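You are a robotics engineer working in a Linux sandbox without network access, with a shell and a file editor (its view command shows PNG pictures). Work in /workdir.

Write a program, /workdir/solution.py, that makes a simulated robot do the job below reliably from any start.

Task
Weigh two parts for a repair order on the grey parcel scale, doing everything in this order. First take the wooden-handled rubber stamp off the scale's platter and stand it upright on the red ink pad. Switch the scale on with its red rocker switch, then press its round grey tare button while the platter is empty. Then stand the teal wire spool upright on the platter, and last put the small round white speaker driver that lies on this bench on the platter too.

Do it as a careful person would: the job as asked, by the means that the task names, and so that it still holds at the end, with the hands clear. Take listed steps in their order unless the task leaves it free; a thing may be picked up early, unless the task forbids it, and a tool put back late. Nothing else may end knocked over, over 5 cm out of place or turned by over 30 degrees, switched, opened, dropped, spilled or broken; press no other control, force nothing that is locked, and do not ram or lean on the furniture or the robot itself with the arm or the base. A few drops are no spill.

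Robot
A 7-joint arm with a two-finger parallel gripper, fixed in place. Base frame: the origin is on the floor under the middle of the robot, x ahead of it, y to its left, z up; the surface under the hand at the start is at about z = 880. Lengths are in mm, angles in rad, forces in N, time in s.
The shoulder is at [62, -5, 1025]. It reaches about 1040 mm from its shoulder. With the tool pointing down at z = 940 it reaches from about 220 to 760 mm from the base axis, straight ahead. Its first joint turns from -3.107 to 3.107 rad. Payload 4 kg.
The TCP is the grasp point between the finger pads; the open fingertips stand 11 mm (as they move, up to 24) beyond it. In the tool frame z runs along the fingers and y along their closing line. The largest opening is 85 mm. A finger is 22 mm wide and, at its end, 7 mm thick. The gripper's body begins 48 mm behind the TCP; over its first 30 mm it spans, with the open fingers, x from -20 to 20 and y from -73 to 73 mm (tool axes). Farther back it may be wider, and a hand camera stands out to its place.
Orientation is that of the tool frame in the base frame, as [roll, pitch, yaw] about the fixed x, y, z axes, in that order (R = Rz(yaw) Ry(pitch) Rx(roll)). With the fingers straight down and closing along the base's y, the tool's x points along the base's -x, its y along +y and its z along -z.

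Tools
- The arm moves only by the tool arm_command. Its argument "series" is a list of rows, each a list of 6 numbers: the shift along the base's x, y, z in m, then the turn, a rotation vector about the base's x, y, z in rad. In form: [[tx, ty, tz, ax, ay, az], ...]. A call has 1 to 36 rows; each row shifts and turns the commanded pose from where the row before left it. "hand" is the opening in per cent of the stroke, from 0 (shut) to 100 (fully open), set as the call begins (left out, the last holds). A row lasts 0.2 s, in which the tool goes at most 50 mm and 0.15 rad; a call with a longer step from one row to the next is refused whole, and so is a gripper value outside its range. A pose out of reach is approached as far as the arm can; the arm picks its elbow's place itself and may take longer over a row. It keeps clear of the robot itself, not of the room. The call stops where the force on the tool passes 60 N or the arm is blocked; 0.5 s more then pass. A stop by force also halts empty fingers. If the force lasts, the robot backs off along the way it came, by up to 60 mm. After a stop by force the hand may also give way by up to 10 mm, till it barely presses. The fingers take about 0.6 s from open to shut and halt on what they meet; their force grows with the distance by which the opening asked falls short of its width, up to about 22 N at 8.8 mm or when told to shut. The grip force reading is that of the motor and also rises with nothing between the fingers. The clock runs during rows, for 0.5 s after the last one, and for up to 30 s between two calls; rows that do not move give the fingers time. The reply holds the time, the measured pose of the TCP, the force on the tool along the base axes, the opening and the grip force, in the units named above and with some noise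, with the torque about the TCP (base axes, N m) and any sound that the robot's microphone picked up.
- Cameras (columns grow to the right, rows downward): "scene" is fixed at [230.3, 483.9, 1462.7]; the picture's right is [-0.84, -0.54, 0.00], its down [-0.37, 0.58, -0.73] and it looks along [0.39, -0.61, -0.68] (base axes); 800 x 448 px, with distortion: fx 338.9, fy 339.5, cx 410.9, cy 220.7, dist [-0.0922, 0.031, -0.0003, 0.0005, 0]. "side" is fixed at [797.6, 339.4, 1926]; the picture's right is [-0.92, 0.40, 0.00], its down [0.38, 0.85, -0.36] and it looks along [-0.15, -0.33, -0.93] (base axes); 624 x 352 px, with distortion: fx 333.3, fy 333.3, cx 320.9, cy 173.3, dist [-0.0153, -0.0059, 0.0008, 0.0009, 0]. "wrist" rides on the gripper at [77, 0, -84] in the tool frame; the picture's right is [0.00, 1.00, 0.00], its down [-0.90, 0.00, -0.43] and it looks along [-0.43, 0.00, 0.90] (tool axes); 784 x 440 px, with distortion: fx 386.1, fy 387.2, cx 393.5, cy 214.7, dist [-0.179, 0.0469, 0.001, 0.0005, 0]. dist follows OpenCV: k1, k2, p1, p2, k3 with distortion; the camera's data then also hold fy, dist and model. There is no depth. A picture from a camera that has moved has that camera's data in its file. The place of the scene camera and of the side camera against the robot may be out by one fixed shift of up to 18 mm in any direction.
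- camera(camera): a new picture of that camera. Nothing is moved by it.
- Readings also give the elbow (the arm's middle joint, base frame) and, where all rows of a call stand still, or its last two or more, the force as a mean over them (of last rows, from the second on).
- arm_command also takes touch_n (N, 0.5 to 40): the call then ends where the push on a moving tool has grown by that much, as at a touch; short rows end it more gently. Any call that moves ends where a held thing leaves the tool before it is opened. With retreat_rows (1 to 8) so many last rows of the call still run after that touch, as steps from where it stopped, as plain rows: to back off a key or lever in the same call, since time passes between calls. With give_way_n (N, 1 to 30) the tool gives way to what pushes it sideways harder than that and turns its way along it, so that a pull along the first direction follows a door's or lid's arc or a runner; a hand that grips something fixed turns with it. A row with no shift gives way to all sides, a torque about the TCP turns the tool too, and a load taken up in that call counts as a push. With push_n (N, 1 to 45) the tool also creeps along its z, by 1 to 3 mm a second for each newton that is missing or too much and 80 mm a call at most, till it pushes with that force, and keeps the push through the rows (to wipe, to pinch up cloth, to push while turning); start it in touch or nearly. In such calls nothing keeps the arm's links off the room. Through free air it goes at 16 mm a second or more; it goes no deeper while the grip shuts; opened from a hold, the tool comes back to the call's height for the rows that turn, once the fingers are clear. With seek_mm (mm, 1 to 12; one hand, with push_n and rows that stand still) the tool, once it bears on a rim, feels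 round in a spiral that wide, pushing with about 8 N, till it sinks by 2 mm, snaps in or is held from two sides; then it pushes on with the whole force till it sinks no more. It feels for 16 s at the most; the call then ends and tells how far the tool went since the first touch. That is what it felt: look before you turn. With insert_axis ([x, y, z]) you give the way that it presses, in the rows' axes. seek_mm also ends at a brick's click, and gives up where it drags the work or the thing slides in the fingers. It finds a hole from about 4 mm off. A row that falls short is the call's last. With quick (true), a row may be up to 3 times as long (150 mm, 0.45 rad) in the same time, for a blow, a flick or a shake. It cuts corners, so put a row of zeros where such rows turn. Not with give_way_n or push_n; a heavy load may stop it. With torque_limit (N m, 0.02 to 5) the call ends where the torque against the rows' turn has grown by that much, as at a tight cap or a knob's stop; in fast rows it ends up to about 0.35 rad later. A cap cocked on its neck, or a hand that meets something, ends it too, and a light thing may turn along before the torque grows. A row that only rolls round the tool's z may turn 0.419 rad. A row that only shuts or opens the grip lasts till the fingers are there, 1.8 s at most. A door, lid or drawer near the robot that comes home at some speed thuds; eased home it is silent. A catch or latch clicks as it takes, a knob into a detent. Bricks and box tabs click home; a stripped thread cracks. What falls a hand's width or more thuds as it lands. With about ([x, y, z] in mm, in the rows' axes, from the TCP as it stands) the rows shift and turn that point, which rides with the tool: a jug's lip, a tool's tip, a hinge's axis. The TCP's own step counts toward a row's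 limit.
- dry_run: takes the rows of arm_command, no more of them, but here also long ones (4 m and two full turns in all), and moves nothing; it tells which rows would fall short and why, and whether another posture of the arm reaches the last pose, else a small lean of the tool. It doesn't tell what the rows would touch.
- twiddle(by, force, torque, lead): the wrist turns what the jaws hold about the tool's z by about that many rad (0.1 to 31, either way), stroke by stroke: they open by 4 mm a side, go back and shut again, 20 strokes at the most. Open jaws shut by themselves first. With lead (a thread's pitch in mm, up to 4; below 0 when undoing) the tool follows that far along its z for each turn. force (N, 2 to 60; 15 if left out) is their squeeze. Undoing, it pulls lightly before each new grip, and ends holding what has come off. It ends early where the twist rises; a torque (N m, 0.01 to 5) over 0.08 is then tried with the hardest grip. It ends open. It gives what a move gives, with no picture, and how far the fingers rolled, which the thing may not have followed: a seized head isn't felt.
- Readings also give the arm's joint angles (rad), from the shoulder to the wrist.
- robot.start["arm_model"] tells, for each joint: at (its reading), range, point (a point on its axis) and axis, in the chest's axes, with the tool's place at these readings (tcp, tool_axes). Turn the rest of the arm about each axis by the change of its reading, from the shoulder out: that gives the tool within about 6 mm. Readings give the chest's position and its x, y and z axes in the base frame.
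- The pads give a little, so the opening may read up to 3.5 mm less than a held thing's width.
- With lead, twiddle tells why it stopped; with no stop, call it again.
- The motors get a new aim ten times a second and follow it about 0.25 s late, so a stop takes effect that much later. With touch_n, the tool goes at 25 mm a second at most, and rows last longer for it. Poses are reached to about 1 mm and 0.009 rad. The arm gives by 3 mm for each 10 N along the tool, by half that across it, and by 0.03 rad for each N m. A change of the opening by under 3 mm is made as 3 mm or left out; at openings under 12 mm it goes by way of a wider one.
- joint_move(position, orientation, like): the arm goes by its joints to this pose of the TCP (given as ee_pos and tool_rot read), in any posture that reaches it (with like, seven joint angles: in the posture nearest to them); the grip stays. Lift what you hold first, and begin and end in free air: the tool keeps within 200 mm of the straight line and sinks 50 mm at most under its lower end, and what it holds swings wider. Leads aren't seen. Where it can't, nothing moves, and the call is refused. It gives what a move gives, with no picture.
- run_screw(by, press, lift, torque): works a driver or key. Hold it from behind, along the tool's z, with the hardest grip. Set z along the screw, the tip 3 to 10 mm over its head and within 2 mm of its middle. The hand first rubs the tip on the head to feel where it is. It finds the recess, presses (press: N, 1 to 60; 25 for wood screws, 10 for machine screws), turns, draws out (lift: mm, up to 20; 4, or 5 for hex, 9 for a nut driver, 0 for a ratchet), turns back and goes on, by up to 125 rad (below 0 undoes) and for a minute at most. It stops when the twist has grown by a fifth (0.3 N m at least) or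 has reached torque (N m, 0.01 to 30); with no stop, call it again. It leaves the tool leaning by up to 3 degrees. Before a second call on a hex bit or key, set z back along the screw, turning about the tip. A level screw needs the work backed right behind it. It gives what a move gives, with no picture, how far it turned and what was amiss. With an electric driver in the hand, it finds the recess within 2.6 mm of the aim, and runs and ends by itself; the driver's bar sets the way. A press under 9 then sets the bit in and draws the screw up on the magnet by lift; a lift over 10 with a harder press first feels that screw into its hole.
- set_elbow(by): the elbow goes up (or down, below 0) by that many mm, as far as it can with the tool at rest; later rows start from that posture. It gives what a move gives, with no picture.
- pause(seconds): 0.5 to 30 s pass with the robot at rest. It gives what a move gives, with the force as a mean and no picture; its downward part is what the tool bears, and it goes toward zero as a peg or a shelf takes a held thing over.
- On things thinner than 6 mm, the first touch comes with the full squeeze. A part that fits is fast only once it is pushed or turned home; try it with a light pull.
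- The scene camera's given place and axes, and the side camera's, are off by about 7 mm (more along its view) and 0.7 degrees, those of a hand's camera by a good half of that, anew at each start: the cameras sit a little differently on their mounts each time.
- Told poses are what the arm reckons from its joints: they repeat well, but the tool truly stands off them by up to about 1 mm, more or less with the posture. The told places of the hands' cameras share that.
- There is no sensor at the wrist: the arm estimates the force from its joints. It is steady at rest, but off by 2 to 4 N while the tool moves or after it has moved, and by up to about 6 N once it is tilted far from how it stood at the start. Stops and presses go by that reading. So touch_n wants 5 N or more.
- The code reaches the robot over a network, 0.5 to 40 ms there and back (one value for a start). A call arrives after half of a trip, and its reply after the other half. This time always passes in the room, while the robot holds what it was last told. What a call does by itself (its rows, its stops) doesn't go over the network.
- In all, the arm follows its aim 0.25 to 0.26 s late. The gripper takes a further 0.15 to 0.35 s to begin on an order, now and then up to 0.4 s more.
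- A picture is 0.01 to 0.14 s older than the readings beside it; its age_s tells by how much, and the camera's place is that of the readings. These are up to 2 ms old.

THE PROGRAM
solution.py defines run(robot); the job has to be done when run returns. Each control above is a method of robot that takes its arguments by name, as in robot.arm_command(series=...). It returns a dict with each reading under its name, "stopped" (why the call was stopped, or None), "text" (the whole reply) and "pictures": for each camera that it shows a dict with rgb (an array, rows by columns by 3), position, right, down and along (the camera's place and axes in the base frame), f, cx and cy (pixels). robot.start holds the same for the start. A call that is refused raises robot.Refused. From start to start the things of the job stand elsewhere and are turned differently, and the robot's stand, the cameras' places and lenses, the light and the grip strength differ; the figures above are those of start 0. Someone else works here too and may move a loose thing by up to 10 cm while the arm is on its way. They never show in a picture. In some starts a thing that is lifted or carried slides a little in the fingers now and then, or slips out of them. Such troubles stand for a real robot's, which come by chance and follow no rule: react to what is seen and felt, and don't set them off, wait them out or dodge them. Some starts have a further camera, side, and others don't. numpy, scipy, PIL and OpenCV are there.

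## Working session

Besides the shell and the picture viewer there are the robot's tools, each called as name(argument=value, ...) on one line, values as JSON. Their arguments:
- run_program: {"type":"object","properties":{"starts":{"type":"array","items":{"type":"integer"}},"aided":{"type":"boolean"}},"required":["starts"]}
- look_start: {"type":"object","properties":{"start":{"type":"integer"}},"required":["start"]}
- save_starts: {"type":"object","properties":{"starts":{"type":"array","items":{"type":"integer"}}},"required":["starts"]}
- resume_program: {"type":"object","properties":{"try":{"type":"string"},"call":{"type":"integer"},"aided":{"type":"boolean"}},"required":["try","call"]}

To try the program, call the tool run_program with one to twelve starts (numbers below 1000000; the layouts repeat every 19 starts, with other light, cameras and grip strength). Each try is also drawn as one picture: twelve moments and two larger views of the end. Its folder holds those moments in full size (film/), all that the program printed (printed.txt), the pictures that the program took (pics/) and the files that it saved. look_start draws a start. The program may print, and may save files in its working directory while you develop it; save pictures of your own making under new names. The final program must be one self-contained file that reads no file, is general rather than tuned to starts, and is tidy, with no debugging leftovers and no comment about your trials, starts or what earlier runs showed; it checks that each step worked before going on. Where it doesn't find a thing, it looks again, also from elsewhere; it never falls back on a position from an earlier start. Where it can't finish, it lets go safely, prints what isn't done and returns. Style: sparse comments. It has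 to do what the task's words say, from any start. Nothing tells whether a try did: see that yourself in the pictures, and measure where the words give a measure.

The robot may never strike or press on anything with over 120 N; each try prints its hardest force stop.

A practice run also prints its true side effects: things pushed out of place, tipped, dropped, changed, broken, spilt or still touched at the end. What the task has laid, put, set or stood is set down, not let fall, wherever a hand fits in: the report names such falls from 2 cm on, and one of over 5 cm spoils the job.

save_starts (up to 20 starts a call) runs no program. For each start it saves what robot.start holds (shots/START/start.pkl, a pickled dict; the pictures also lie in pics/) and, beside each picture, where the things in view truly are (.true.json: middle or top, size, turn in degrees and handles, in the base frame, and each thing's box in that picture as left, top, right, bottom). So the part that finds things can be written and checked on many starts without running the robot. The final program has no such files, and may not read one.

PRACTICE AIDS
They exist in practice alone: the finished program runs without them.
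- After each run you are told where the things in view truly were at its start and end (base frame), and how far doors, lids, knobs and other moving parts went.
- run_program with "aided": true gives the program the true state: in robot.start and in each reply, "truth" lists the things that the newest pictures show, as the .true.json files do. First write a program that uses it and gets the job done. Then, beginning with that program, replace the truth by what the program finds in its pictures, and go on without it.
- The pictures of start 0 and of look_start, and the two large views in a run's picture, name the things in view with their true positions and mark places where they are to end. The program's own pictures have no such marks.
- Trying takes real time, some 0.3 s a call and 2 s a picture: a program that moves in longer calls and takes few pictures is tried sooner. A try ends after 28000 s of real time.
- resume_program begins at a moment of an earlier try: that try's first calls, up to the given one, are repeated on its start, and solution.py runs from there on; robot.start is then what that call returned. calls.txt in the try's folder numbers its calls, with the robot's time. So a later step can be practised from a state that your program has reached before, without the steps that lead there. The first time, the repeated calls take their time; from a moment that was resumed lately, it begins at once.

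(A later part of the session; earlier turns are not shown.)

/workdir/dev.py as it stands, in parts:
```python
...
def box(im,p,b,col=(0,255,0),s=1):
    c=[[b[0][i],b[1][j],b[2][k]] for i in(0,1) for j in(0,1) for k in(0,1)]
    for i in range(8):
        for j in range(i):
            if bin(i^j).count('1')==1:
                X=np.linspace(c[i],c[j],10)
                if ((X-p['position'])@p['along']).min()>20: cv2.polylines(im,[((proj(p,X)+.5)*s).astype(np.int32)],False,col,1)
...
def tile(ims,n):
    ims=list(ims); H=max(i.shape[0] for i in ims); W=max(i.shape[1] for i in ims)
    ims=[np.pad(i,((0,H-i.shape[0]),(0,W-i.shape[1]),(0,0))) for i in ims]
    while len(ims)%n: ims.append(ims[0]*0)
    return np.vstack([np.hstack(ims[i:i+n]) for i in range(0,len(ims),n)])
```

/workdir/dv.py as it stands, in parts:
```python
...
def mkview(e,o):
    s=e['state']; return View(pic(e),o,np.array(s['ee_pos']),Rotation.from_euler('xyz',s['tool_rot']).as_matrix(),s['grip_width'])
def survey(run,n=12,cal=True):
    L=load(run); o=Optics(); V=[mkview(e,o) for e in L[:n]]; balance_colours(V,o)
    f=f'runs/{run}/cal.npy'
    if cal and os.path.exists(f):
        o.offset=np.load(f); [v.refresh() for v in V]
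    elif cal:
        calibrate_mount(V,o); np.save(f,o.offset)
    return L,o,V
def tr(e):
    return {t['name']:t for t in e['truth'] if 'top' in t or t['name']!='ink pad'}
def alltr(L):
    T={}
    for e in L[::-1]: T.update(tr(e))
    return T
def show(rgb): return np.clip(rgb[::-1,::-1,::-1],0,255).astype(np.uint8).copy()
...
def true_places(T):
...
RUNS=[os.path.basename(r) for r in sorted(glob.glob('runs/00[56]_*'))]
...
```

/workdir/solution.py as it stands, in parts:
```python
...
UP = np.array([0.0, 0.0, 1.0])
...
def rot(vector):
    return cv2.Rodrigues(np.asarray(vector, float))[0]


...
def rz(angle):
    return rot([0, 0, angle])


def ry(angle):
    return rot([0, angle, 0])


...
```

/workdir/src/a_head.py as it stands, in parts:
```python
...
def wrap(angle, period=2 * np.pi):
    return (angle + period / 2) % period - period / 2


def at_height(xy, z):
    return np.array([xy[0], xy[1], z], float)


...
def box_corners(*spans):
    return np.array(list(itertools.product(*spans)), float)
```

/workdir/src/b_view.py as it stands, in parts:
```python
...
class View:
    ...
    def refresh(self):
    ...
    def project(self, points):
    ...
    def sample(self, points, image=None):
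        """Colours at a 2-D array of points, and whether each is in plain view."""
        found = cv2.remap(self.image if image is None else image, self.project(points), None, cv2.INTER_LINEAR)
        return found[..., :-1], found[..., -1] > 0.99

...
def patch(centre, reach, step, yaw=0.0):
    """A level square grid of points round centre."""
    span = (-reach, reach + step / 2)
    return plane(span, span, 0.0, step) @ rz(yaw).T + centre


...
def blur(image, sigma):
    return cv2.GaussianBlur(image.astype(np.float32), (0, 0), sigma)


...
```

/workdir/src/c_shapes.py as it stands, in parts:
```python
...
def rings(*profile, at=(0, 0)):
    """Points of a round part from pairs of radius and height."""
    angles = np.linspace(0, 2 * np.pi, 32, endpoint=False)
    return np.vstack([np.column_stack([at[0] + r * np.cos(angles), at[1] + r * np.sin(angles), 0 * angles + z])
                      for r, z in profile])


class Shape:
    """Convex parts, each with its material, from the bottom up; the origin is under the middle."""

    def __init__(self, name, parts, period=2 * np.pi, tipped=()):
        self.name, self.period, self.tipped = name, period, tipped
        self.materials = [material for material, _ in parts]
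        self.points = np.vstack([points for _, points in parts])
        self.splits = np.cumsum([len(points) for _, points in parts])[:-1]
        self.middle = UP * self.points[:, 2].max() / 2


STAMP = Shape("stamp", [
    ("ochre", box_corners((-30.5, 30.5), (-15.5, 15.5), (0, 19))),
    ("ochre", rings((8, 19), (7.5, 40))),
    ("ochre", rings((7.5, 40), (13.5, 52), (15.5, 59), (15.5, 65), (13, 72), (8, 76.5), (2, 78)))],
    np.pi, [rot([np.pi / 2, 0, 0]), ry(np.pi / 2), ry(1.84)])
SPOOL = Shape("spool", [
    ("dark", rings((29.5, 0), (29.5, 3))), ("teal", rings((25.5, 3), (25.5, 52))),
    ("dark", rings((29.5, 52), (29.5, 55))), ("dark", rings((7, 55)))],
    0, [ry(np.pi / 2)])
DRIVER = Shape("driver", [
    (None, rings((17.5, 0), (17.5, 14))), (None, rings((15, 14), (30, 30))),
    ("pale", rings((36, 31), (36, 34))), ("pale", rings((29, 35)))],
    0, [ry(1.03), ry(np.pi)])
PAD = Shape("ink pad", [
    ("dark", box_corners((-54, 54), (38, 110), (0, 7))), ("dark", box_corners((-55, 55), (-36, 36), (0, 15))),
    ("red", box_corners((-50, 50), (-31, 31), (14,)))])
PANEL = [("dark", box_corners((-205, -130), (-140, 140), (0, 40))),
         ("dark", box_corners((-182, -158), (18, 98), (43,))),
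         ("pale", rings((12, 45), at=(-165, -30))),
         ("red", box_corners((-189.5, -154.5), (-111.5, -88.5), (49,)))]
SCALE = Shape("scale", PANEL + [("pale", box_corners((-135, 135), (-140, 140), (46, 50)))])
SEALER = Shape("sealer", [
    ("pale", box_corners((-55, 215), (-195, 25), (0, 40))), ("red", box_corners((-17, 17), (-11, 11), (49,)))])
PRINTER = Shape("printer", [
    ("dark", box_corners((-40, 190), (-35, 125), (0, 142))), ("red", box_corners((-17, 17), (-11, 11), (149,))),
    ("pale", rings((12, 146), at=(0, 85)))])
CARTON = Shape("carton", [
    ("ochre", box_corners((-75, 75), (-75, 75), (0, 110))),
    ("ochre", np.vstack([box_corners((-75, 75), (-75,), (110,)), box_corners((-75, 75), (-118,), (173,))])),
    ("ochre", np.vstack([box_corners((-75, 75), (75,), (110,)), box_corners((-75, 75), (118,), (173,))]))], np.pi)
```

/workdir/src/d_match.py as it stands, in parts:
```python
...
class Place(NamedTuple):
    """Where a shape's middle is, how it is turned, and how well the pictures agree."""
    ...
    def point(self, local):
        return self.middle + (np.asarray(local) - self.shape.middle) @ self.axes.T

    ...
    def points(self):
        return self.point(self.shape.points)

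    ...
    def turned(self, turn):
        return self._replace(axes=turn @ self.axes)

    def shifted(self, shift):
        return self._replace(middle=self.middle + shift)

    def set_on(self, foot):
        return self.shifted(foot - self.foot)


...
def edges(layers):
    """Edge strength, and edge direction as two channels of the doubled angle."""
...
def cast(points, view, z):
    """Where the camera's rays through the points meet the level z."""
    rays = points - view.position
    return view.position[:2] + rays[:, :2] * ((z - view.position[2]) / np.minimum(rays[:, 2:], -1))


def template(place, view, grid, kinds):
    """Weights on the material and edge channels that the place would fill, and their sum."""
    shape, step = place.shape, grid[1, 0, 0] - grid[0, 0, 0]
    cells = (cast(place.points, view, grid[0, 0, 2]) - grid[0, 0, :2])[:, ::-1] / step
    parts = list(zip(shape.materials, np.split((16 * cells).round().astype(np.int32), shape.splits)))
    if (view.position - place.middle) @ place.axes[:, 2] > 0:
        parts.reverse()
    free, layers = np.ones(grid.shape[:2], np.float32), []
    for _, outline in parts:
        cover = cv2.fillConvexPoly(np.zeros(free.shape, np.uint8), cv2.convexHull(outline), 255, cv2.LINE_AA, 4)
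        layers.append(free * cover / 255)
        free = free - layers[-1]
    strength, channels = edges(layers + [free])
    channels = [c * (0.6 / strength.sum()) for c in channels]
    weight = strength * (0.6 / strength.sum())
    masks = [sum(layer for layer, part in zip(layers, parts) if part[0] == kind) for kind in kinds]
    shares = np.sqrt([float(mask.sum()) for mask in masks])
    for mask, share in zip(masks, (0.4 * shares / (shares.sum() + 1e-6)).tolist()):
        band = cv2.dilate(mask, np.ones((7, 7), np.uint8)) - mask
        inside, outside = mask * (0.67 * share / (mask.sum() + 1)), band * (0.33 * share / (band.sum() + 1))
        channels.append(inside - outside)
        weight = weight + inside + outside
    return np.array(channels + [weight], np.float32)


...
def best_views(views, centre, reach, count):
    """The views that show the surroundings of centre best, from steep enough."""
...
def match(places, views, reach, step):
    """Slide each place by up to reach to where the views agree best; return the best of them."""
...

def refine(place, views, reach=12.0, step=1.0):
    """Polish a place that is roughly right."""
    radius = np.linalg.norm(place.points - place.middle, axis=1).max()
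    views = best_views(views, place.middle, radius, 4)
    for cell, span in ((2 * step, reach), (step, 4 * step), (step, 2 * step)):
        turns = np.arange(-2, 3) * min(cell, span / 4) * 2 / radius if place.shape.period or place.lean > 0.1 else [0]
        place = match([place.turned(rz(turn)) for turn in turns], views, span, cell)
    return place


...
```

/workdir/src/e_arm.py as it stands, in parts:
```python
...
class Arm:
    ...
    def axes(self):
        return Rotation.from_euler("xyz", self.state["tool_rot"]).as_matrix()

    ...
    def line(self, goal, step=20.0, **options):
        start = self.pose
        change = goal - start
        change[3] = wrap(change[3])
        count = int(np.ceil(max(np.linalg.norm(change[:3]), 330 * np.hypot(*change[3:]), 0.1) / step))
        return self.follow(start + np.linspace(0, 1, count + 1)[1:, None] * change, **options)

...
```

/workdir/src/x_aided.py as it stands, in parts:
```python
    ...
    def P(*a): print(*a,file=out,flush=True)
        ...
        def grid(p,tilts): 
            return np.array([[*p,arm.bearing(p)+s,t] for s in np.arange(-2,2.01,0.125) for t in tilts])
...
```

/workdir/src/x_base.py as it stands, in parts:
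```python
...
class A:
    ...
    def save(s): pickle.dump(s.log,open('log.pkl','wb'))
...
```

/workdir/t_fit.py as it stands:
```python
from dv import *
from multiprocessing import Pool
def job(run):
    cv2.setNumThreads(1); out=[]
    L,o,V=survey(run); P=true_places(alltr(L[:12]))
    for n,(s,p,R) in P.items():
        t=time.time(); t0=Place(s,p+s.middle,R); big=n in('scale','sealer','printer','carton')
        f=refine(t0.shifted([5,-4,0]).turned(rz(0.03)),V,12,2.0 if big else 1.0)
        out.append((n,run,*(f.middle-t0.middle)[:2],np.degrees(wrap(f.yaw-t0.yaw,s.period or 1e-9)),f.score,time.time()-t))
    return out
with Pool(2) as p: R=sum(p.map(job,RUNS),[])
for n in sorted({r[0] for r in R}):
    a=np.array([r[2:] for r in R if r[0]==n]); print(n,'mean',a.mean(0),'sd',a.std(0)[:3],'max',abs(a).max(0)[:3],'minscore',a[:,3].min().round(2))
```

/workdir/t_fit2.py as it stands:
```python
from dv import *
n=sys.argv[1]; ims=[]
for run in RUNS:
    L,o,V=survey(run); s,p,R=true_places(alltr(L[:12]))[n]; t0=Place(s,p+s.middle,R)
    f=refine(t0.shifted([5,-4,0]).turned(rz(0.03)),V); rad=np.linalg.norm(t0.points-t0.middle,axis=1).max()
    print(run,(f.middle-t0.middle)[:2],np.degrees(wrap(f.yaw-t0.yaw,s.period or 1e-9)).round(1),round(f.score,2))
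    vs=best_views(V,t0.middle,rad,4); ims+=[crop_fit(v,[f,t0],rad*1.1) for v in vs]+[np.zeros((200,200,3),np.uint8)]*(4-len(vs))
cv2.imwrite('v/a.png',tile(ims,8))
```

View /workdir/v/a.png

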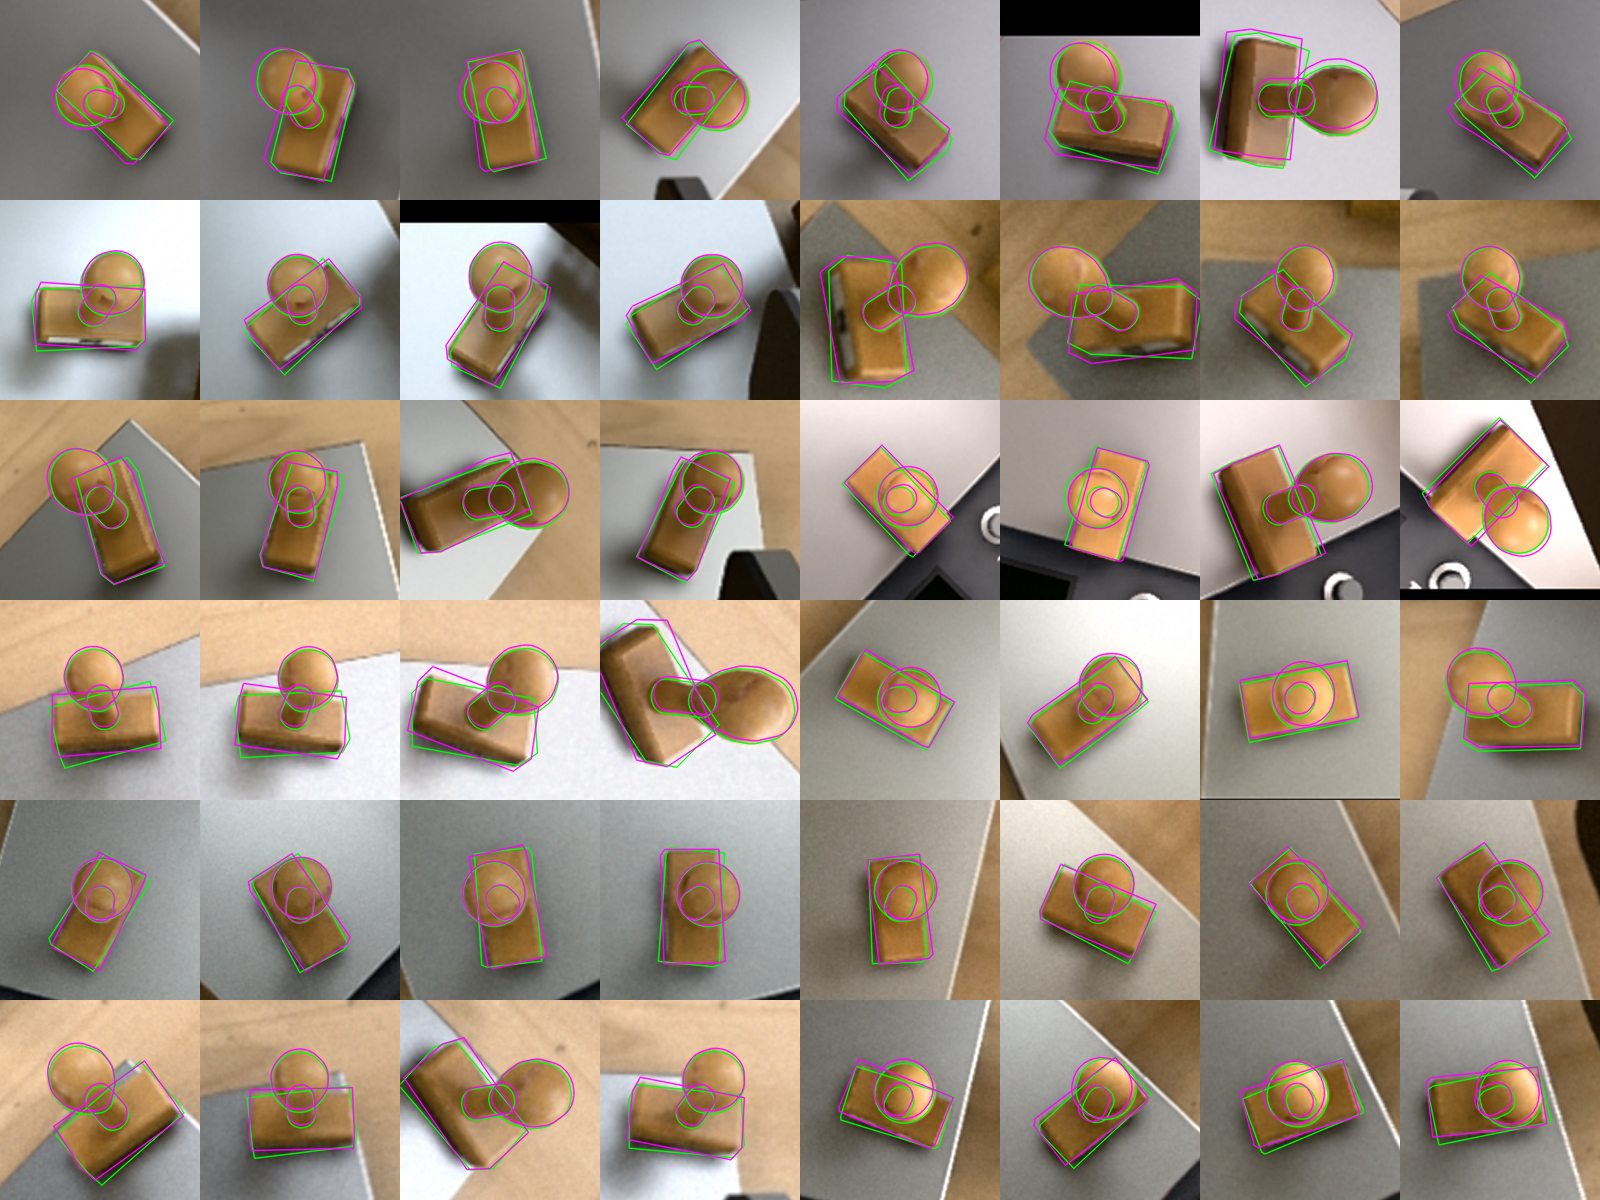

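```bash
cd /workdir && python3 - <<'E'
s=open('src/d_match.py').read()
s=s.replace('''    cells = (cast(place.points, view, grid[0, 0, 2]) - grid[0, 0, :2])[:, ::-1] / step
    parts = list(zip(shape.materials, np.split((16 * cells).round().astype(np.int32), shape.splits)))
''','''    cells = (cast(place.points, view, grid[0, 0, 2]) - grid[0, 0, :2])[:, ::-1] / step
    parts = list(zip(shape.materials, np.split(np.round(4 * cells + 1.5).astype(np.int32), shape.splits)))
''').replace('''        cover = cv2.fillConvexPoly(np.zeros(free.shape, np.uint8), cv2.convexHull(outline), 255, cv2.LINE_AA, 4)
        layers.append(free * cover / 255)
''','''        cover = cv2.fillConvexPoly(np.zeros(4 * np.array(free.shape), np.uint8), cv2.convexHull(outline), 255)
        layers.append(free * cv2.resize(cover, free.shape[::-1], interpolation=cv2.INTER_AREA) / 255)
''')
open('src/d_match.py','w').write(s)
s=open('src/c_shapes.py').read()
s=s.replace('''class Shape:''','''def block(x_span, y_span, z_span, bevel):
    """Points of a box with bevelled edges."""
    spans = np.array([x_span, y_span, z_span], float)
    return np.vstack([box_corners(*(spans + bevel * np.outer(1 - axis, [1, -1]))) for axis in np.eye(3)])


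class Shape:''')
open('src/c_shapes.py','w').write(s)
E
cat > t_tune.py <<'E'
from dv import *
from multiprocessing import Pool
M={
'stamp':(lambda a,b,h,v,n,z1,r2,r3,z3,r4,top:[("ochre",block((-a,a),(-b,b),(0,h),v)),("ochre",rings((n,h),(n,z1))),("ochre",rings((n,z1),(r2,52),(r3,z3-3),(r3,z3+3),(r4,72),(6,top)))],[30,15,19,2,7.5,40,13.5,15.5,62,13,77],1,1),
'spool':(lambda r,c,t,h,hole:[("dark",rings((r,0),(r,t))),("teal",rings((c,t),(c,h-t))),("dark",rings((r,h-t),(r,h))),("dark",rings((hole,h)))],[29.5,25.5,3,55,7],1,1),
'driver':(lambda r,z0,z1,ri,zi:[(None,rings((17.5,0),(17.5,14))),(None,rings((15,14),(30,30))),("pale",rings((r,z0),(r,z1))),("pale",rings((ri,zi)))],[36,31,34,29,35],1,1),
'ink pad':(lambda la,l0,l1,lh,a,b,h,c,d:[("dark",box_corners((-la,la),(l0,l1),(0,lh))),("dark",box_corners((-a,a),(-b,b),(0,h))),("red",box_corners((-c,c),(-d,d),(14,)))],[54,38,110,7,55,36,15,50,31],1,1),
'scale':(lambda x0,w,h,d0,d1,d2,d3,dz,tr,tz,r0,r1,rw,rz_,pa,pb,pz:[("dark",box_corners((x0,-130),(-w,w),(0,h))),("dark",box_corners((d0,d1),(d2,d3),(dz,))),("pale",rings((tr,tz),at=(-165,-30))),("red",box_corners((r0,r1),(-100-rw,-100+rw),(rz_,))),("pale",box_corners((-pa,pa),(-pb,pb),(pz,50)))],[-205,140,40,-182,-158,18,98,43,12,45,-189.5,-154.5,11.5,49,135,140,46],1.5,1),
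'sealer':(lambda x0,x1,y0,y1,h,v:[("pale",block((x0,x1),(y0,y1),(0,h),v)),("red",box_corners((-17,17),(-11,11),(49,)))],[-55,215,-195,25,40,5],3,3),
'printer':(lambda x0,x1,y0,y1,h,v:[("dark",block((x0,x1),(y0,y1),(0,h),v)),("red",box_corners((-17,17),(-11,11),(149,))),("pale",rings((12,146),at=(0,85)))],[-40,190,-35,125,142,8],3,4),
'carton':(lambda a,b,h,f,fy,fz:[("ochre",box_corners((-a,a),(-b,b),(0,h)))]+[("ochre",np.vstack([box_corners((-f,f),(s*b,),(h,)),box_corners((-f,f),(s*fy,),(fz,))])) for s in(-1,1)],[75,75,110,75,118,173],3,2)}
def job(n):
    cv2.setNumThreads(1)
    make,x,step,d=M[n]; x=np.array(x,float); data=[]
    for run in RUNS:
        L,o,V=survey(run); T=alltr(L[:12]); s,p,R=true_places(T)[n]; rad=np.linalg.norm(s.points-s.middle,axis=1).max()
        vs=best_views(V,p+s.middle,rad,4)
        if step<3:
            tag={'stamp':'rubber stamp','spool':'teal wire spool','driver':'small 4 ohm driver','ink pad':'rubber stamp car','scale':'parcel scale'}[n]
            ex=[mkview(e,o) for e in L if e['tag'].startswith(tag) and e['tag'].split()[-1] in('hover','near')][:2]
            vs=vs[:3]+ex
        data.append((vs,p,R))
    def sc(x):
        s=Shape(n,make(*x)); return np.mean([match([Place(s,p+s.middle,R)],vs,step,step).score for vs,p,R in data])
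    best=s0=sc(x)
    for dd in (d,d,d/2):
        for i in range(len(x)):
            for sg in(1,-1):
                k=0
                while k<8:
                    y=x.copy(); y[i]+=sg*dd; v=sc(y)
                    if v>best+2e-4: best,x=v,y; k+=1
                    else: break
                if k: break
    print(n,round(s0,3),round(best,3),dict(zip(make.__code__.co_varnames,x.tolist())),flush=True)
with Pool(2) as p: p.map(job,sys.argv[1:] or list(M),1)
E
time OMP_NUM_THREADS=1 python3 t_tune.py
```

```text
spool 0.648 0.653 {'r': 29.5, 'c': 24.5, 't': 4.0, 'h': 55.5, 'hole': 7.0}
stamp 0.519 0.541 {'a': 30.0, 'b': 14.0, 'h': 18.0, 'v': 2.0, 'n': 7.5, 'z1': 40.0, 'r2': 13.5, 'r3': 15.5, 'z3': 60.5, 'r4': 12.0, 'top': 78.0}
driver 0.595 0.611 {'r': 36.0, 'z0': 32.0, 'z1': 34.5, 'ri': 29.0, 'zi': 38.0}
ink pad 0.554 0.655 {'la': 54.0, 'l0': 33.5, 'l1': 108.0, 'lh': 8.0, 'a': 53.0, 'b': 32.0, 'h': 17.0, 'c': 50.5, 'd': 34.5}
sealer 0.484 0.515 {'x0': -56.5, 'x1': 221.0, 'y0': -195.0, 'y1': 25.0, 'h': 41.5, 'v': 5.0}
printer 0.392 0.544 {'x0': -48.0, 'x1': 168.0, 'y0': -43.0, 'y1': 127.0, 'h': 142.0, 'v': 8.0}
carton 0.553 0.608 {'a': 72.0, 'b': 72.0, 'h': 110.0, 'f': 74.0, 'fy': 116.0, 'fz': 173.0}
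scale 0.633 0.68 {'x0': -204.0, 'w': 138.0, 'h': 37.0, 'd0': -181.5, 'd1': -158.0, 'd2': 20.0, 'd3': 99.0, 'dz': 43.0, 'tr': 12.0, 'tz': 43.0, 'r0': -190.0, 'r1': -153.5, 'rw': 11.5, 'rz_': 48.0, 'pa': 134.0, 'pb': 139.0, 'pz': 46.0}
real	1m41.388s
user	2m30.387s
sys	0m1.630s
```

```bash
cd /workdir && python3 - <<'E'
import re
s=open('t_tune.py').read()
s=re.sub(r"'ink pad':\(lambda.*\n","""'ink pad':(lambda la,l0,l1,lh,c,d:[("dark",box_corners((-la,la),(l0,l1),(0,lh))),("red",box_corners((-c,c),(-d,d),(14,)))],[54,30,108,8,50,32],1,1),\n""",s)
open('t_tune.py','w').write(s)
E
OMP_NUM_THREADS=1 python3 t_tune.py 'ink pad'
python3 - <<'E'
s=open('/workdir/src/c_shapes.py').read()
s=s[:s.index('STAMP = Shape')]+'''STAMP = Shape("stamp", [
    ("ochre", block((-30, 30), (-14, 14), (0, 18), 2)), ("ochre", rings((7.5, 18), (7.5, 40))),
    ("ochre", rings((7.5, 40), (13.5, 52), (15.5, 58), (15.5, 64), (12, 72), (6, 78)))],
    np.pi, [rot([np.pi / 2, 0, 0]), ry(np.pi / 2), ry(1.84)])
SPOOL = Shape("spool", [
    ("dark", rings((29.5, 0), (29.5, 4))), ("teal", rings((24.5, 4), (24.5, 51))),
    ("dark", rings((29.5, 51), (29.5, 55))), ("dark", rings((7, 55)))],
    0, [ry(np.pi / 2)])
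DRIVER = Shape("driver", [
    (None, rings((17.5, 0), (17.5, 14))), (None, rings((15, 14), (30, 30))),
    ("pale", rings((36, 31.5), (36, 34.5))), ("pale", rings((29, 35)))],
    0, [ry(1.03), ry(np.pi)])
PAD = Shape("ink pad", [
    ("dark", box_corners((-54, 54), (28, 108), (0, 8))), ("red", box_corners((-50.5, 50.5), (-32, 32), (14,)))])
SCALE = Shape("scale", [
    ("dark", box_corners((-204, -130), (-139, 139), (0, 37))), ("dark", box_corners((-181.5, -158), (19, 98), (43,))),
    ("pale", rings((12, 43), at=(-165, -30))), ("red", box_corners((-190, -154), (-111.5, -88.5), (48,))),
    ("pale", box_corners((-134.5, 134.5), (-139.5, 139.5), (46, 50)))])
SEALER = Shape("sealer", [
    ("pale", block((-56, 220), (-195, 25), (0, 41), 5)), ("red", box_corners((-17, 17), (-11, 11), (49,)))])
PRINTER = Shape("printer", [
    ("dark", block((-48, 168), (-43, 127), (0, 142), 8)), ("red", box_corners((-17, 17), (-11, 11), (149,))),
    ("pale", rings((12, 146), at=(0, 85)))])
CARTON = Shape("carton", [("ochre", box_corners((-73, 73), (-73, 73), (0, 110)))] + [
    ("ochre", np.vstack([box_corners((-74, 74), (73 * side,), (110,)), box_corners((-74, 74), (116 * side,), (173,))]))
    for side in (1, -1)], np.pi)


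'''
open('/workdir/src/c_shapes.py','w').write(s)
E
OMP_NUM_THREADS=1 python3 t_fit.py
cat > t_near.py <<'E'
from dv import *
import collections
D=collections.defaultdict(list)
for run in RUNS:
    L,o,V=survey(run); T=alltr(L[:12])
    for i,e in enumerate(L):
        T.update(tr(e)); P=true_places(T); tag=e['tag']; last=tag.split()[-1]
        n='stamp' if 'stamp' in tag else 'spool' if 'spool' in tag else 'driver' if 'driver' in tag else 'scale' if 'parcel' in tag else None
        if n=='stamp' and last=='carried': n='ink pad'
        elif last not in('hover','near','placed'): continue
        if n not in P: continue
        s,p,R=P[n]; t0=Place(s,p+s.middle,R); f=refine(t0.shifted([5,-4,0]).turned(rz(0.03)),[mkview(e,o)])
        loc=[-170,-65,50] if n=='scale' else s.middle
        D[n+' '+last].append([*(f.point(loc)-t0.point(loc))[:2],np.degrees(wrap(f.yaw-t0.yaw,s.period or 1e-9)),f.score])
for n in sorted(D):
    a=np.array(D[n]); print(f'{n:16s}',len(a),'mean',a.mean(0),'sd',a.std(0)[:3],'max',abs(a).max(0)[:3],'minscore',a[:,3].min().round(2))
E
python3 t_near.py
```

```text
ink pad 0.637 0.653 {'la': 54.0, 'l0': 32.5, 'l1': 108.0, 'lh': 9.0, 'c': 50.0, 'd': 34.0}
carton mean [-0.99  0.42 -0.04  0.6   0.09] sd [0.65 1.43 0.35] max [2.28 2.36 0.4 ] minscore 0.58
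driver mean [ 0.54 -0.34 -0.    0.61  0.02] sd [0.91 1.17 0.  ] max [2.25 2.47 0.  ] minscore 0.58
ink pad mean [-0.34 -0.71  0.06  0.66  0.12] sd [0.85 1.14 0.41] max [1.99 3.41 0.77] minscore 0.6
printer mean [-1.37  0.45  0.22  0.52  0.12] sd [1.87 1.61 0.2 ] max [4.82 2.93 0.66] minscore 0.44
scale mean [-0.45 -0.64 -0.13  0.7   0.18] sd [0.52 1.15 0.  ] max [1.32 2.84 0.13] minscore 0.67
sealer mean [-1.42 -1.05  0.11  0.52  0.09] sd [1.44 1.05 0.11] max [3.16 2.71 0.25] minscore 0.51
spool mean [ 0.07 -0.59 -0.    0.65  0.02] sd [0.83 0.86 0.  ] max [2.13 2.01 0.  ] minscore 0.56
stamp mean [-0.53 -0.42 -0.5   0.53  0.04] sd [0.71 1.24 1.  ] max [1.63 2.74 1.75] minscore 0.44
driver hover     12 mean [ 0.11 -0.82 -0.    0.64] sd [0.75 1.09 0.  ] max [1.74 2.66 0.  ] minscore 0.61
driver near      12 mean [ 0.1  -1.   -0.    0.64] sd [0.78 0.92 0.  ] max [2.03 2.78 0.  ] minscore 0.61
driver placed    11 mean [-0.61 -0.65 -0.    0.42] sd [0.65 1.03 0.  ] max [1.69 2.53 0.  ] minscore 0.38
ink pad carried  12 mean [ 0.   -0.53 -0.57  0.46] sd [1.56 1.73 0.79] max [3.17 3.93 2.07] minscore 0.27
scale hover      24 mean [-0.26 -0.86 -0.06  0.57] sd [0.68 1.45 0.16] max [1.79 3.92 0.59] minscore 0.41
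spool hover      15 mean [-0.12 -0.92 -0.    0.76] sd [0.89 0.78 0.  ] max [2.55 2.36 0.  ] minscore 0.7
spool near       15 mean [-0.16 -1.13 -0.    0.74] sd [0.93 0.65 0.  ] max [2.5  2.38 0.  ] minscore 0.64
spool placed     12 mean [-0.93 -0.79  0.    0.66] sd [0.96 1.29 0.  ] max [2.71 3.86 0.  ] minscore 0.58
stamp hover      12 mean [-0.55 -0.75  0.08  0.61] sd [0.87 1.31 0.57] max [2.21 3.6  0.6 ] minscore 0.56
stamp near       12 mean [-0.58 -0.69 -0.11  0.62] sd [0.81 1.1  0.57] max [1.88 3.06 0.6 ] minscore 0.57
stamp placed     12 mean [-0.34 -1.38  0.08  0.53] sd [0.96 1.1  0.74] max [2.15 3.36 1.72] minscore 0.49
```

```bash
cd /workdir && cat > t_near2.py <<'E'
from dv import *
for run in RUNS:
    L,o,V=survey(run); T=alltr(L[:12]); out=[]
    for i,e in enumerate(L):
        T.update(tr(e)); P=true_places(T); tag=e['tag']; last=tag.split()[-1]
        n='stamp' if 'stamp' in tag else 'spool' if 'spool' in tag else 'driver' if 'driver' in tag else 'scale' if 'parcel' in tag else None
        if n not in P or last!=('hover' if n=='scale' else 'near'): continue
        s,p,R=P[n]; t0=Place(s,p+s.middle,R); v=mkview(e,o); f=refine(t0.shifted([5,-4,0]).turned(rz(0.03)),[v])
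        loc=[-170,-65,50] if n=='scale' else s.middle; h=np.arctan2(v.tool[0,1],-v.tool[1,1])
        out.append('%s h%.1f %s'%(n[:2],h,((f.point(loc)-t0.point(loc)))[:2].round(1)))
    print(run[4:],*out[:5])
E
python3 t_near2.py; python3 - <<'E'
import os; os.chdir('/workdir')
from dv import *
ims=[]
for run in RUNS[:6]:
    L,o,V=survey(run); m=np.median([v.picture['rgb'] for v in V],0).astype(np.uint8)[...,::-1]; v=V[0]
    for x0 in (170,490):
        k=4; im=cv2.resize(m[255:355,x0:x0+130],None,fx=k,fy=k,interpolation=cv2.INTER_CUBIC); im=(255*(im/255)**0.6).astype(np.uint8)
        for s in (1,-1):
            for P in ([[11,s*v.width/2,z] for z in (11,-26)],[[x,s*v.width/2,11] for x in (11,-11)],[[11,s*(v.width/2+y),11] for y in (0,7)],[[11,s*(v.width/2+7),z] for z in (11,-26)]):
                u=(v.project(v.tcp+np.array(P)@v.tool.T)-[x0,255]+.5)*k-.5; cv2.polylines(im,[(u*16).astype(np.int32)],False,(0,255,0),1,cv2.LINE_AA,4)
        cv2.putText(im,run[4:],(5,15),0,0.5,(0,0,255),1); ims.append(cv2.resize(im,None,fx=.8,fy=.8,interpolation=cv2.INTER_AREA))
cv2.imwrite('v/a.png',tile(ims,4))
E
```

```text
start10 st h0.1 [ 0.8 -3.1] sc h0.1 [ 1.  -3.9] sc h-0.0 [ 0.9 -3.7] sp h0.9 [ 2.5 -1.8] dr h0.9 [ 2.  -1.4]
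start13 st h-0.1 [-1.7 -2.9] sc h0.4 [-0.3 -3.1] sc h-0.0 [-1.8 -3.2] sp h0.1 [-1.2 -1.3] dr h0.6 [ 0.7 -2.8]
start17 st h-0.8 [-0.3  0.1] sc h0.3 [ 0.3 -0.8] sc h-0.0 [0.5 0.2] sp h0.5 [ 0.9 -0.3] dr h0.7 [ 1.2 -0.5]
start2 st h0.3 [-0.2 -0.9] sc h-0.0 [ 0.5 -0.9] sc h-0.0 [ 0.7 -0.2] sp h0.5 [-0.  -1.1] dr h1.1 [-0.3 -0.9]
start20 st h0.2 [-0.6 -1. ] sc h-0.0 [-0.6 -1. ] sc h-0.0 [-1.2 -0.6] sp h0.9 [-0.6 -1.3] sp h1.3 [-0.7 -1.6]
start22 st h0.4 [-0.4  0.3] sc h0.0 [-0.3  0.3] sc h-0.0 [-0.   1.3] sp h1.0 [-0.6 -0. ] dr h0.7 [-0.5  0.1]
start24 st h-0.6 [-1.9 -0.1] sc h0.2 [-0.6 -1.8] sc h-0.0 [-0.8 -1.4] sp h0.6 [ 0.2 -2.4] dr h0.6 [ 0.1 -2.4]
start28 st h0.0 [-1.   0.3] sc h0.1 [-0.6  0.7] sc h-0.0 [-0.5  1. ] sp h0.8 [-0.4 -0.2] dr h0.6 [-0.4  0.4]
start31 st h-0.6 [-1.1 -0.4] sc h0.6 [-0.6 -0.7] sc h-0.1 [-0.8 -0.4] sp h1.3 [-0.3 -1.1] sp h1.3 [-0.5 -1.7]
start33 st h-0.1 [ 0.5 -0.3] sc h-0.0 [-0.2 -0.2] sc h0.0 [0.2 0.2] sp h0.4 [ 0.4 -1. ] dr h0.6 [ 0.2 -0.9]
start34 st h-0.2 [0.1 0.2] sc h-0.0 [-0.1  0.3] sc h0.0 [-0.   0.7] sp h0.7 [-0.4 -0.4] dr h0.5 [-0.4  0.1]
start35 st h-0.8 [-1.3 -0.6] sc h-0.0 [-1.1 -2.2] sc h0.0 [-1.  -1.3] sp h0.9 [-0.1 -1.8] dr h0.5 [-0.4 -1.7]
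```

View /workdir/v/a.png

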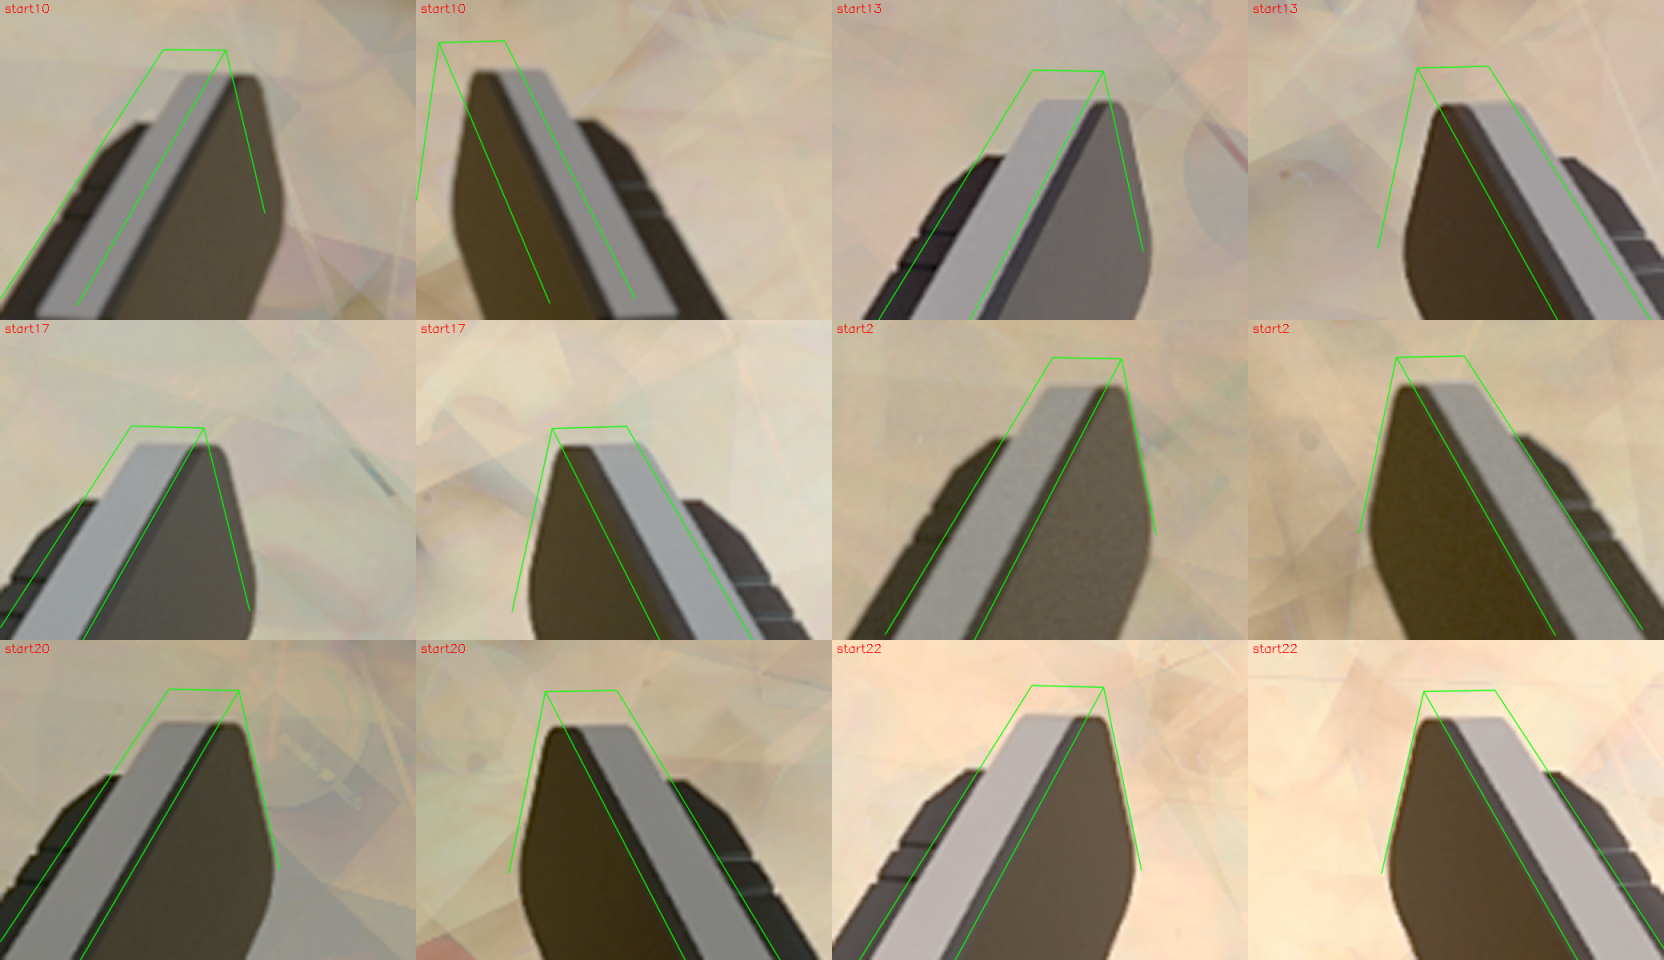

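```bash
cd /workdir && cat >> src/b_view.py <<'E'

def centre_on_fingers(views, optics):
    """Shift the camera sideways till the open fingers appear evenly on both sides of the TCP."""
    sideways = np.arange(-10, 10, 0.1)
    error = 0.0
    for side in (1, -1):
        strip = np.array([[(x, side * (views[0].width / 2 + y), 8) for y in sideways] for x in range(-6, 7)])
        light = np.median([view.sample(view.tcp + strip @ view.tool.T)[0] for view in views], axis=0)
        error += side * sideways[np.gradient(blur(light.mean((0, 2)), 4).ravel()).argmin()] / 2
    optics.offset[0] -= error
    for view in views:
        view.refresh()


E
python3 - <<'E'
import os
from dv import *
for run in RUNS:
    L,o,V=survey(run); a=o.offset[0]; centre_on_fingers(V,o); b=o.offset[0]; centre_on_fingers(V,o); print(run,round(a,2),round(b-a,2),round(o.offset[0]-b,2)); np.save(f'runs/{run}/cal.npy',o.offset)
E
sed -i 's/calibrate_mount(V,o); np.save/calibrate_mount(V,o); centre_on_fingers(V,o); np.save/' dv.py; python3 t_near.py
```

```text
005_start10 7.86 -3.2 0.0
005_start13 0.16 -1.95 0.0
005_start17 3.03 -1.0 0.0
005_start2 -1.97 -0.65 -0.05
006_start20 3.11 -0.8 0.0
006_start22 -1.15 0.0 0.0
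006_start24 3.99 -2.35 0.0
006_start28 -0.54 0.1 0.0
006_start31 1.26 -0.9 0.0
006_start33 2.2 -0.7 0.0
006_start34 0.93 -0.2 0.0
006_start35 -2.03 -1.0 0.0
driver hover     12 mean [-0.58 -0.03 -0.    0.64] sd [0.48 0.64 0.  ] max [1.63 1.02 0.  ] minscore 0.61
driver near      12 mean [-0.59 -0.22 -0.    0.64] sd [0.48 0.49 0.  ] max [1.35 1.12 0.  ] minscore 0.61
driver placed    11 mean [-0.35  0.4  -0.    0.42] sd [0.66 0.72 0.  ] max [1.27 1.4  0.  ] minscore 0.38
ink pad carried  12 mean [ 0.43  0.47 -0.33  0.46] sd [1.44 0.88 1.01] max [3.42 2.37 2.07] minscore 0.27
scale hover      24 mean [-0.34  0.17 -0.06  0.57] sd [0.72 0.74 0.16] max [1.69 1.37 0.59] minscore 0.41
spool hover      15 mean [-0.73 -0.2  -0.    0.76] sd [0.51 0.62 0.  ] max [1.64 1.31 0.  ] minscore 0.7
spool near       15 mean [-0.77 -0.42 -0.    0.74] sd [0.63 0.61 0.  ] max [1.64 1.45 0.  ] minscore 0.64
spool placed     12 mean [-0.5   0.13  0.    0.66] sd [0.7  0.86 0.  ] max [1.55 2.16 0.  ] minscore 0.58
stamp hover      12 mean [-0.32  0.21  0.08  0.61] sd [0.61 0.85 0.57] max [1.54 2.08 0.6 ] minscore 0.56
stamp near       12 mean [-0.35  0.26 -0.11  0.62] sd [0.59 0.64 0.57] max [1.47 1.88 0.6 ] minscore 0.57
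stamp placed     12 mean [-0.49 -0.41 -0.02  0.53] sd [0.72 0.5  0.75] max [1.65 1.49 1.72] minscore 0.49
```

```bash
cd /workdir && python3 - <<'E'
s=open('src/c_shapes.py').read()
s=s.replace("""        self.middle = UP * self.points[:, 2].max() / 2
""","""        self.middle = (self.points.min(0) + self.points.max(0)) / 2
        self.radius = np.linalg.norm(self.points - self.middle, axis=1).max()
""").replace("from the bottom up; the origin is under the middle.","listed from the bottom up.")
s=s.replace('box_corners((-54, 54), (28, 108), (0, 8))','box_corners((-54, 54), (32, 108), (0, 9))').replace('(-50.5, 50.5), (-32, 32), (14,)','(-50, 50), (-33, 33), (14,)')
open('src/c_shapes.py','w').write(s)
s=open('src/d_match.py').read()
s=s[:s.index('def refine(')]+'''def refine(place, views, reach=12.0):
    """Polish a place that is roughly right."""
    shape = place.shape
    step = max(1.0, shape.radius / 120)
    views = best_views(views, place.middle, shape.radius, 4)
    if not views:
        return place._replace(score=0.0)
    for cell, span, spin in ((2 * step, reach, 4), (step, 4 * step, 2), (step, 2 * step, 1)):
        turns = np.arange(-2, 3) * spin * step / shape.radius if shape.period or place.lean > 0.1 else [0]
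        place = match([place.turned(rz(turn)) for turn in turns], views, span, cell)
    return place


def search(shape, views, feet, attitudes, reach):
    """Rough fits of the shape standing within reach of each of the feet, best first."""
    found = []
    for foot in feet:
        places = [Place(shape, foot, axes).set_on(foot) for axes in attitudes]
        near = best_views(views, places[0].middle, reach + shape.radius / 2, 4)
        if near:
            found.append(match(places, near, reach + 5, max(3.0, shape.radius / 25)))
    return sorted(found, key=lambda place: -place.score)


def tiles(area, size):
    """Middles of squares that cover an area."""
    counts = np.ceil(np.ptp(area, axis=1) / size)
    return box_corners(*(np.mean(span) + size * (np.arange(n) - (n - 1) / 2) for span, n in zip(area, counts)))


'''
open('src/d_match.py','w').write(s)
for f in ('t_fit.py','t_fit2.py','t_near.py','t_near2.py'):
    s=open(f).read().replace('Place(s,p+s.middle,R)','Place(s,p+R@s.middle,R)').replace(',V,12,2.0 if big else 1.0',',V'); open(f,'w').write(s)
E
cat > t_search.py <<'E'
from dv import *
from multiprocessing import Pool
def job(run):
    cv2.setNumThreads(1); out=[]
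    L,o,V=survey(run); P=true_places(alltr(L[:12]))
    for n,(s,p,R) in P.items():
        t=time.time(); t0=Place(s,p+R@s.middle,R); big=n in('scale','sealer','printer','carton')
        if big: att=[rz(a) for a in np.arange(-3,4)*0.1]; size=200; area=((450,1100),(-700,750))
        else: att=[rz(a) for a in np.arange(0,s.period or 0.1,np.pi/12)]; size=140; area=((320,880),(-420,620))
        feet=[at_height(c,880) for c in tiles(area,size)]
        if n=='stamp': feet+=[at_height(c,930) for c in tiles(np.array([[-140,140]])+P['scale'][1][:2,None],size)]
        F=[refine(f,V) for f in search(s,V,feet,att,size/2)[:5]]
        d=[np.linalg.norm(f.middle-t0.middle) for f in F]
        good=max([f.score for f,e in zip(F,d) if e<8],default=0); bad=max([(f.score,tuple(f.middle.round())) for f,e in zip(F,d) if e>=8],default=(0,0))
        out.append((n,run,good,bad,time.time()-t))
    return out
with Pool(2) as p: R=sum(p.map(job,RUNS),[])
for n in sorted({r[0] for r in R}):
    a=[r for r in R if r[0]==n]; print(n,'good',np.array([r[2] for r in a]),'bad',np.array([r[3][0] for r in a]),'t %.1f'%np.mean([r[4] for r in a]))
E
OMP_NUM_THREADS=1 python3 t_search.py
```

```text
carton good [0.54 0.56 0.59 0.6  0.58 0.57 0.56 0.59 0.6  0.58 0.58 0.6 ] bad [0.29 0.25 0.28 0.31 0.29 0.25 0.27 0.27 0.31 0.26 0.26 0.27] t 1.4
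driver good [0.56 0.55 0.62 0.6  0.62 0.62 0.55 0.64 0.61 0.62 0.63 0.6 ] bad [0.26 0.26 0.33 0.27 0.26 0.26 0.26 0.28 0.24 0.25 0.26 0.26] t 0.4
ink pad good [0.65 0.61 0.67 0.67 0.7  0.62 0.62 0.68 0.66 0.65 0.68 0.61] bad [0.25 0.26 0.27 0.37 0.3  0.2  0.24 0.48 0.29 0.27 0.35 0.21] t 2.7
printer good [0.52 0.38 0.42 0.51 0.51 0.41 0.45 0.5  0.51 0.45 0.46 0.46] bad [0.26 0.25 0.26 0.24 0.23 0.22 0.18 0.18 0.22 0.23 0.17 0.17] t 1.9
scale good [0.66 0.67 0.71 0.69 0.69 0.66 0.67 0.71 0.7  0.69 0.7  0.68] bad [0.23 0.17 0.2  0.41 0.39 0.37 0.37 0.32 0.34 0.37 0.43 0.44] t 1.8
sealer good [0.52 0.51 0.53 0.55 0.52 0.49 0.49 0.53 0.54 0.56 0.55 0.51] bad [0.39 0.44 0.42 0.39 0.43 0.39 0.42 0.42 0.4  0.43 0.45 0.41] t 1.3
spool good [0.6  0.63 0.63 0.61 0.65 0.65 0.58 0.7  0.67 0.55 0.64 0.65] bad [0.2  0.19 0.19 0.21 0.18 0.18 0.19 0.18 0.26 0.21 0.16 0.17] t 0.4
stamp good [0.55 0.44 0.49 0.5  0.51 0.56 0.39 0.61 0.59 0.59 0.47 0.54] bad [0.29 0.24 0.24 0.27 0.26 0.25 0.31 0.32 0.28 0.36 0.25 0.35] t 1.4
```

```bash
cd /workdir && cat > t_x.py <<'E'
from dv import *
ims=[]
for run in RUNS:
    L,o,V=survey(run)
    for e in L:
        if e['tag']=='small 4 ohm driver placed':
            s,p,R=true_places(tr(e))['driver']; t0=Place(s,p+R@s.middle,R); v=mkview(e,o); f=refine(t0,[v])
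            P=patch(at_height(f.middle,964),55,0.4); im=show(v.sample(P)[0])
            for r in (10,20,30,36): cv2.line(im,(137+int(r/.4),130),(137+int(r/.4),144),(0,0,255))
            ims.append(im)
a=tile(ims,6)
L,o,V=survey('006_start31'); s,p,R=true_places(alltr(L[:12]))['sealer']; ims=[]
from dev import box
for i in (1,3):
    v=V[i]; im=v.picture['rgb'][...,::-1].copy(); q=dict(v.picture,position=v.position,right=v.axes[:,0],down=v.axes[:,1],along=v.axes[:,2])
    for b,c in ((((-5,210),(-120,-50),(50,295)),(0,255,0)),(((-15,75),(-140,-30),(50,125)),(255,0,255)),(((-30,80),(-160,-122),(190,415)),(255,255,0)),(((-55,20),(185,315),(0,40)),(0,255,255))):
        box(im,q,np.array(b)+p[:,None],c)
    ims.append(im)
cv2.imwrite('v/a.png',tile([a,np.hstack(ims)],1))
E
python3 t_x.py
```

```text
(no output)
```

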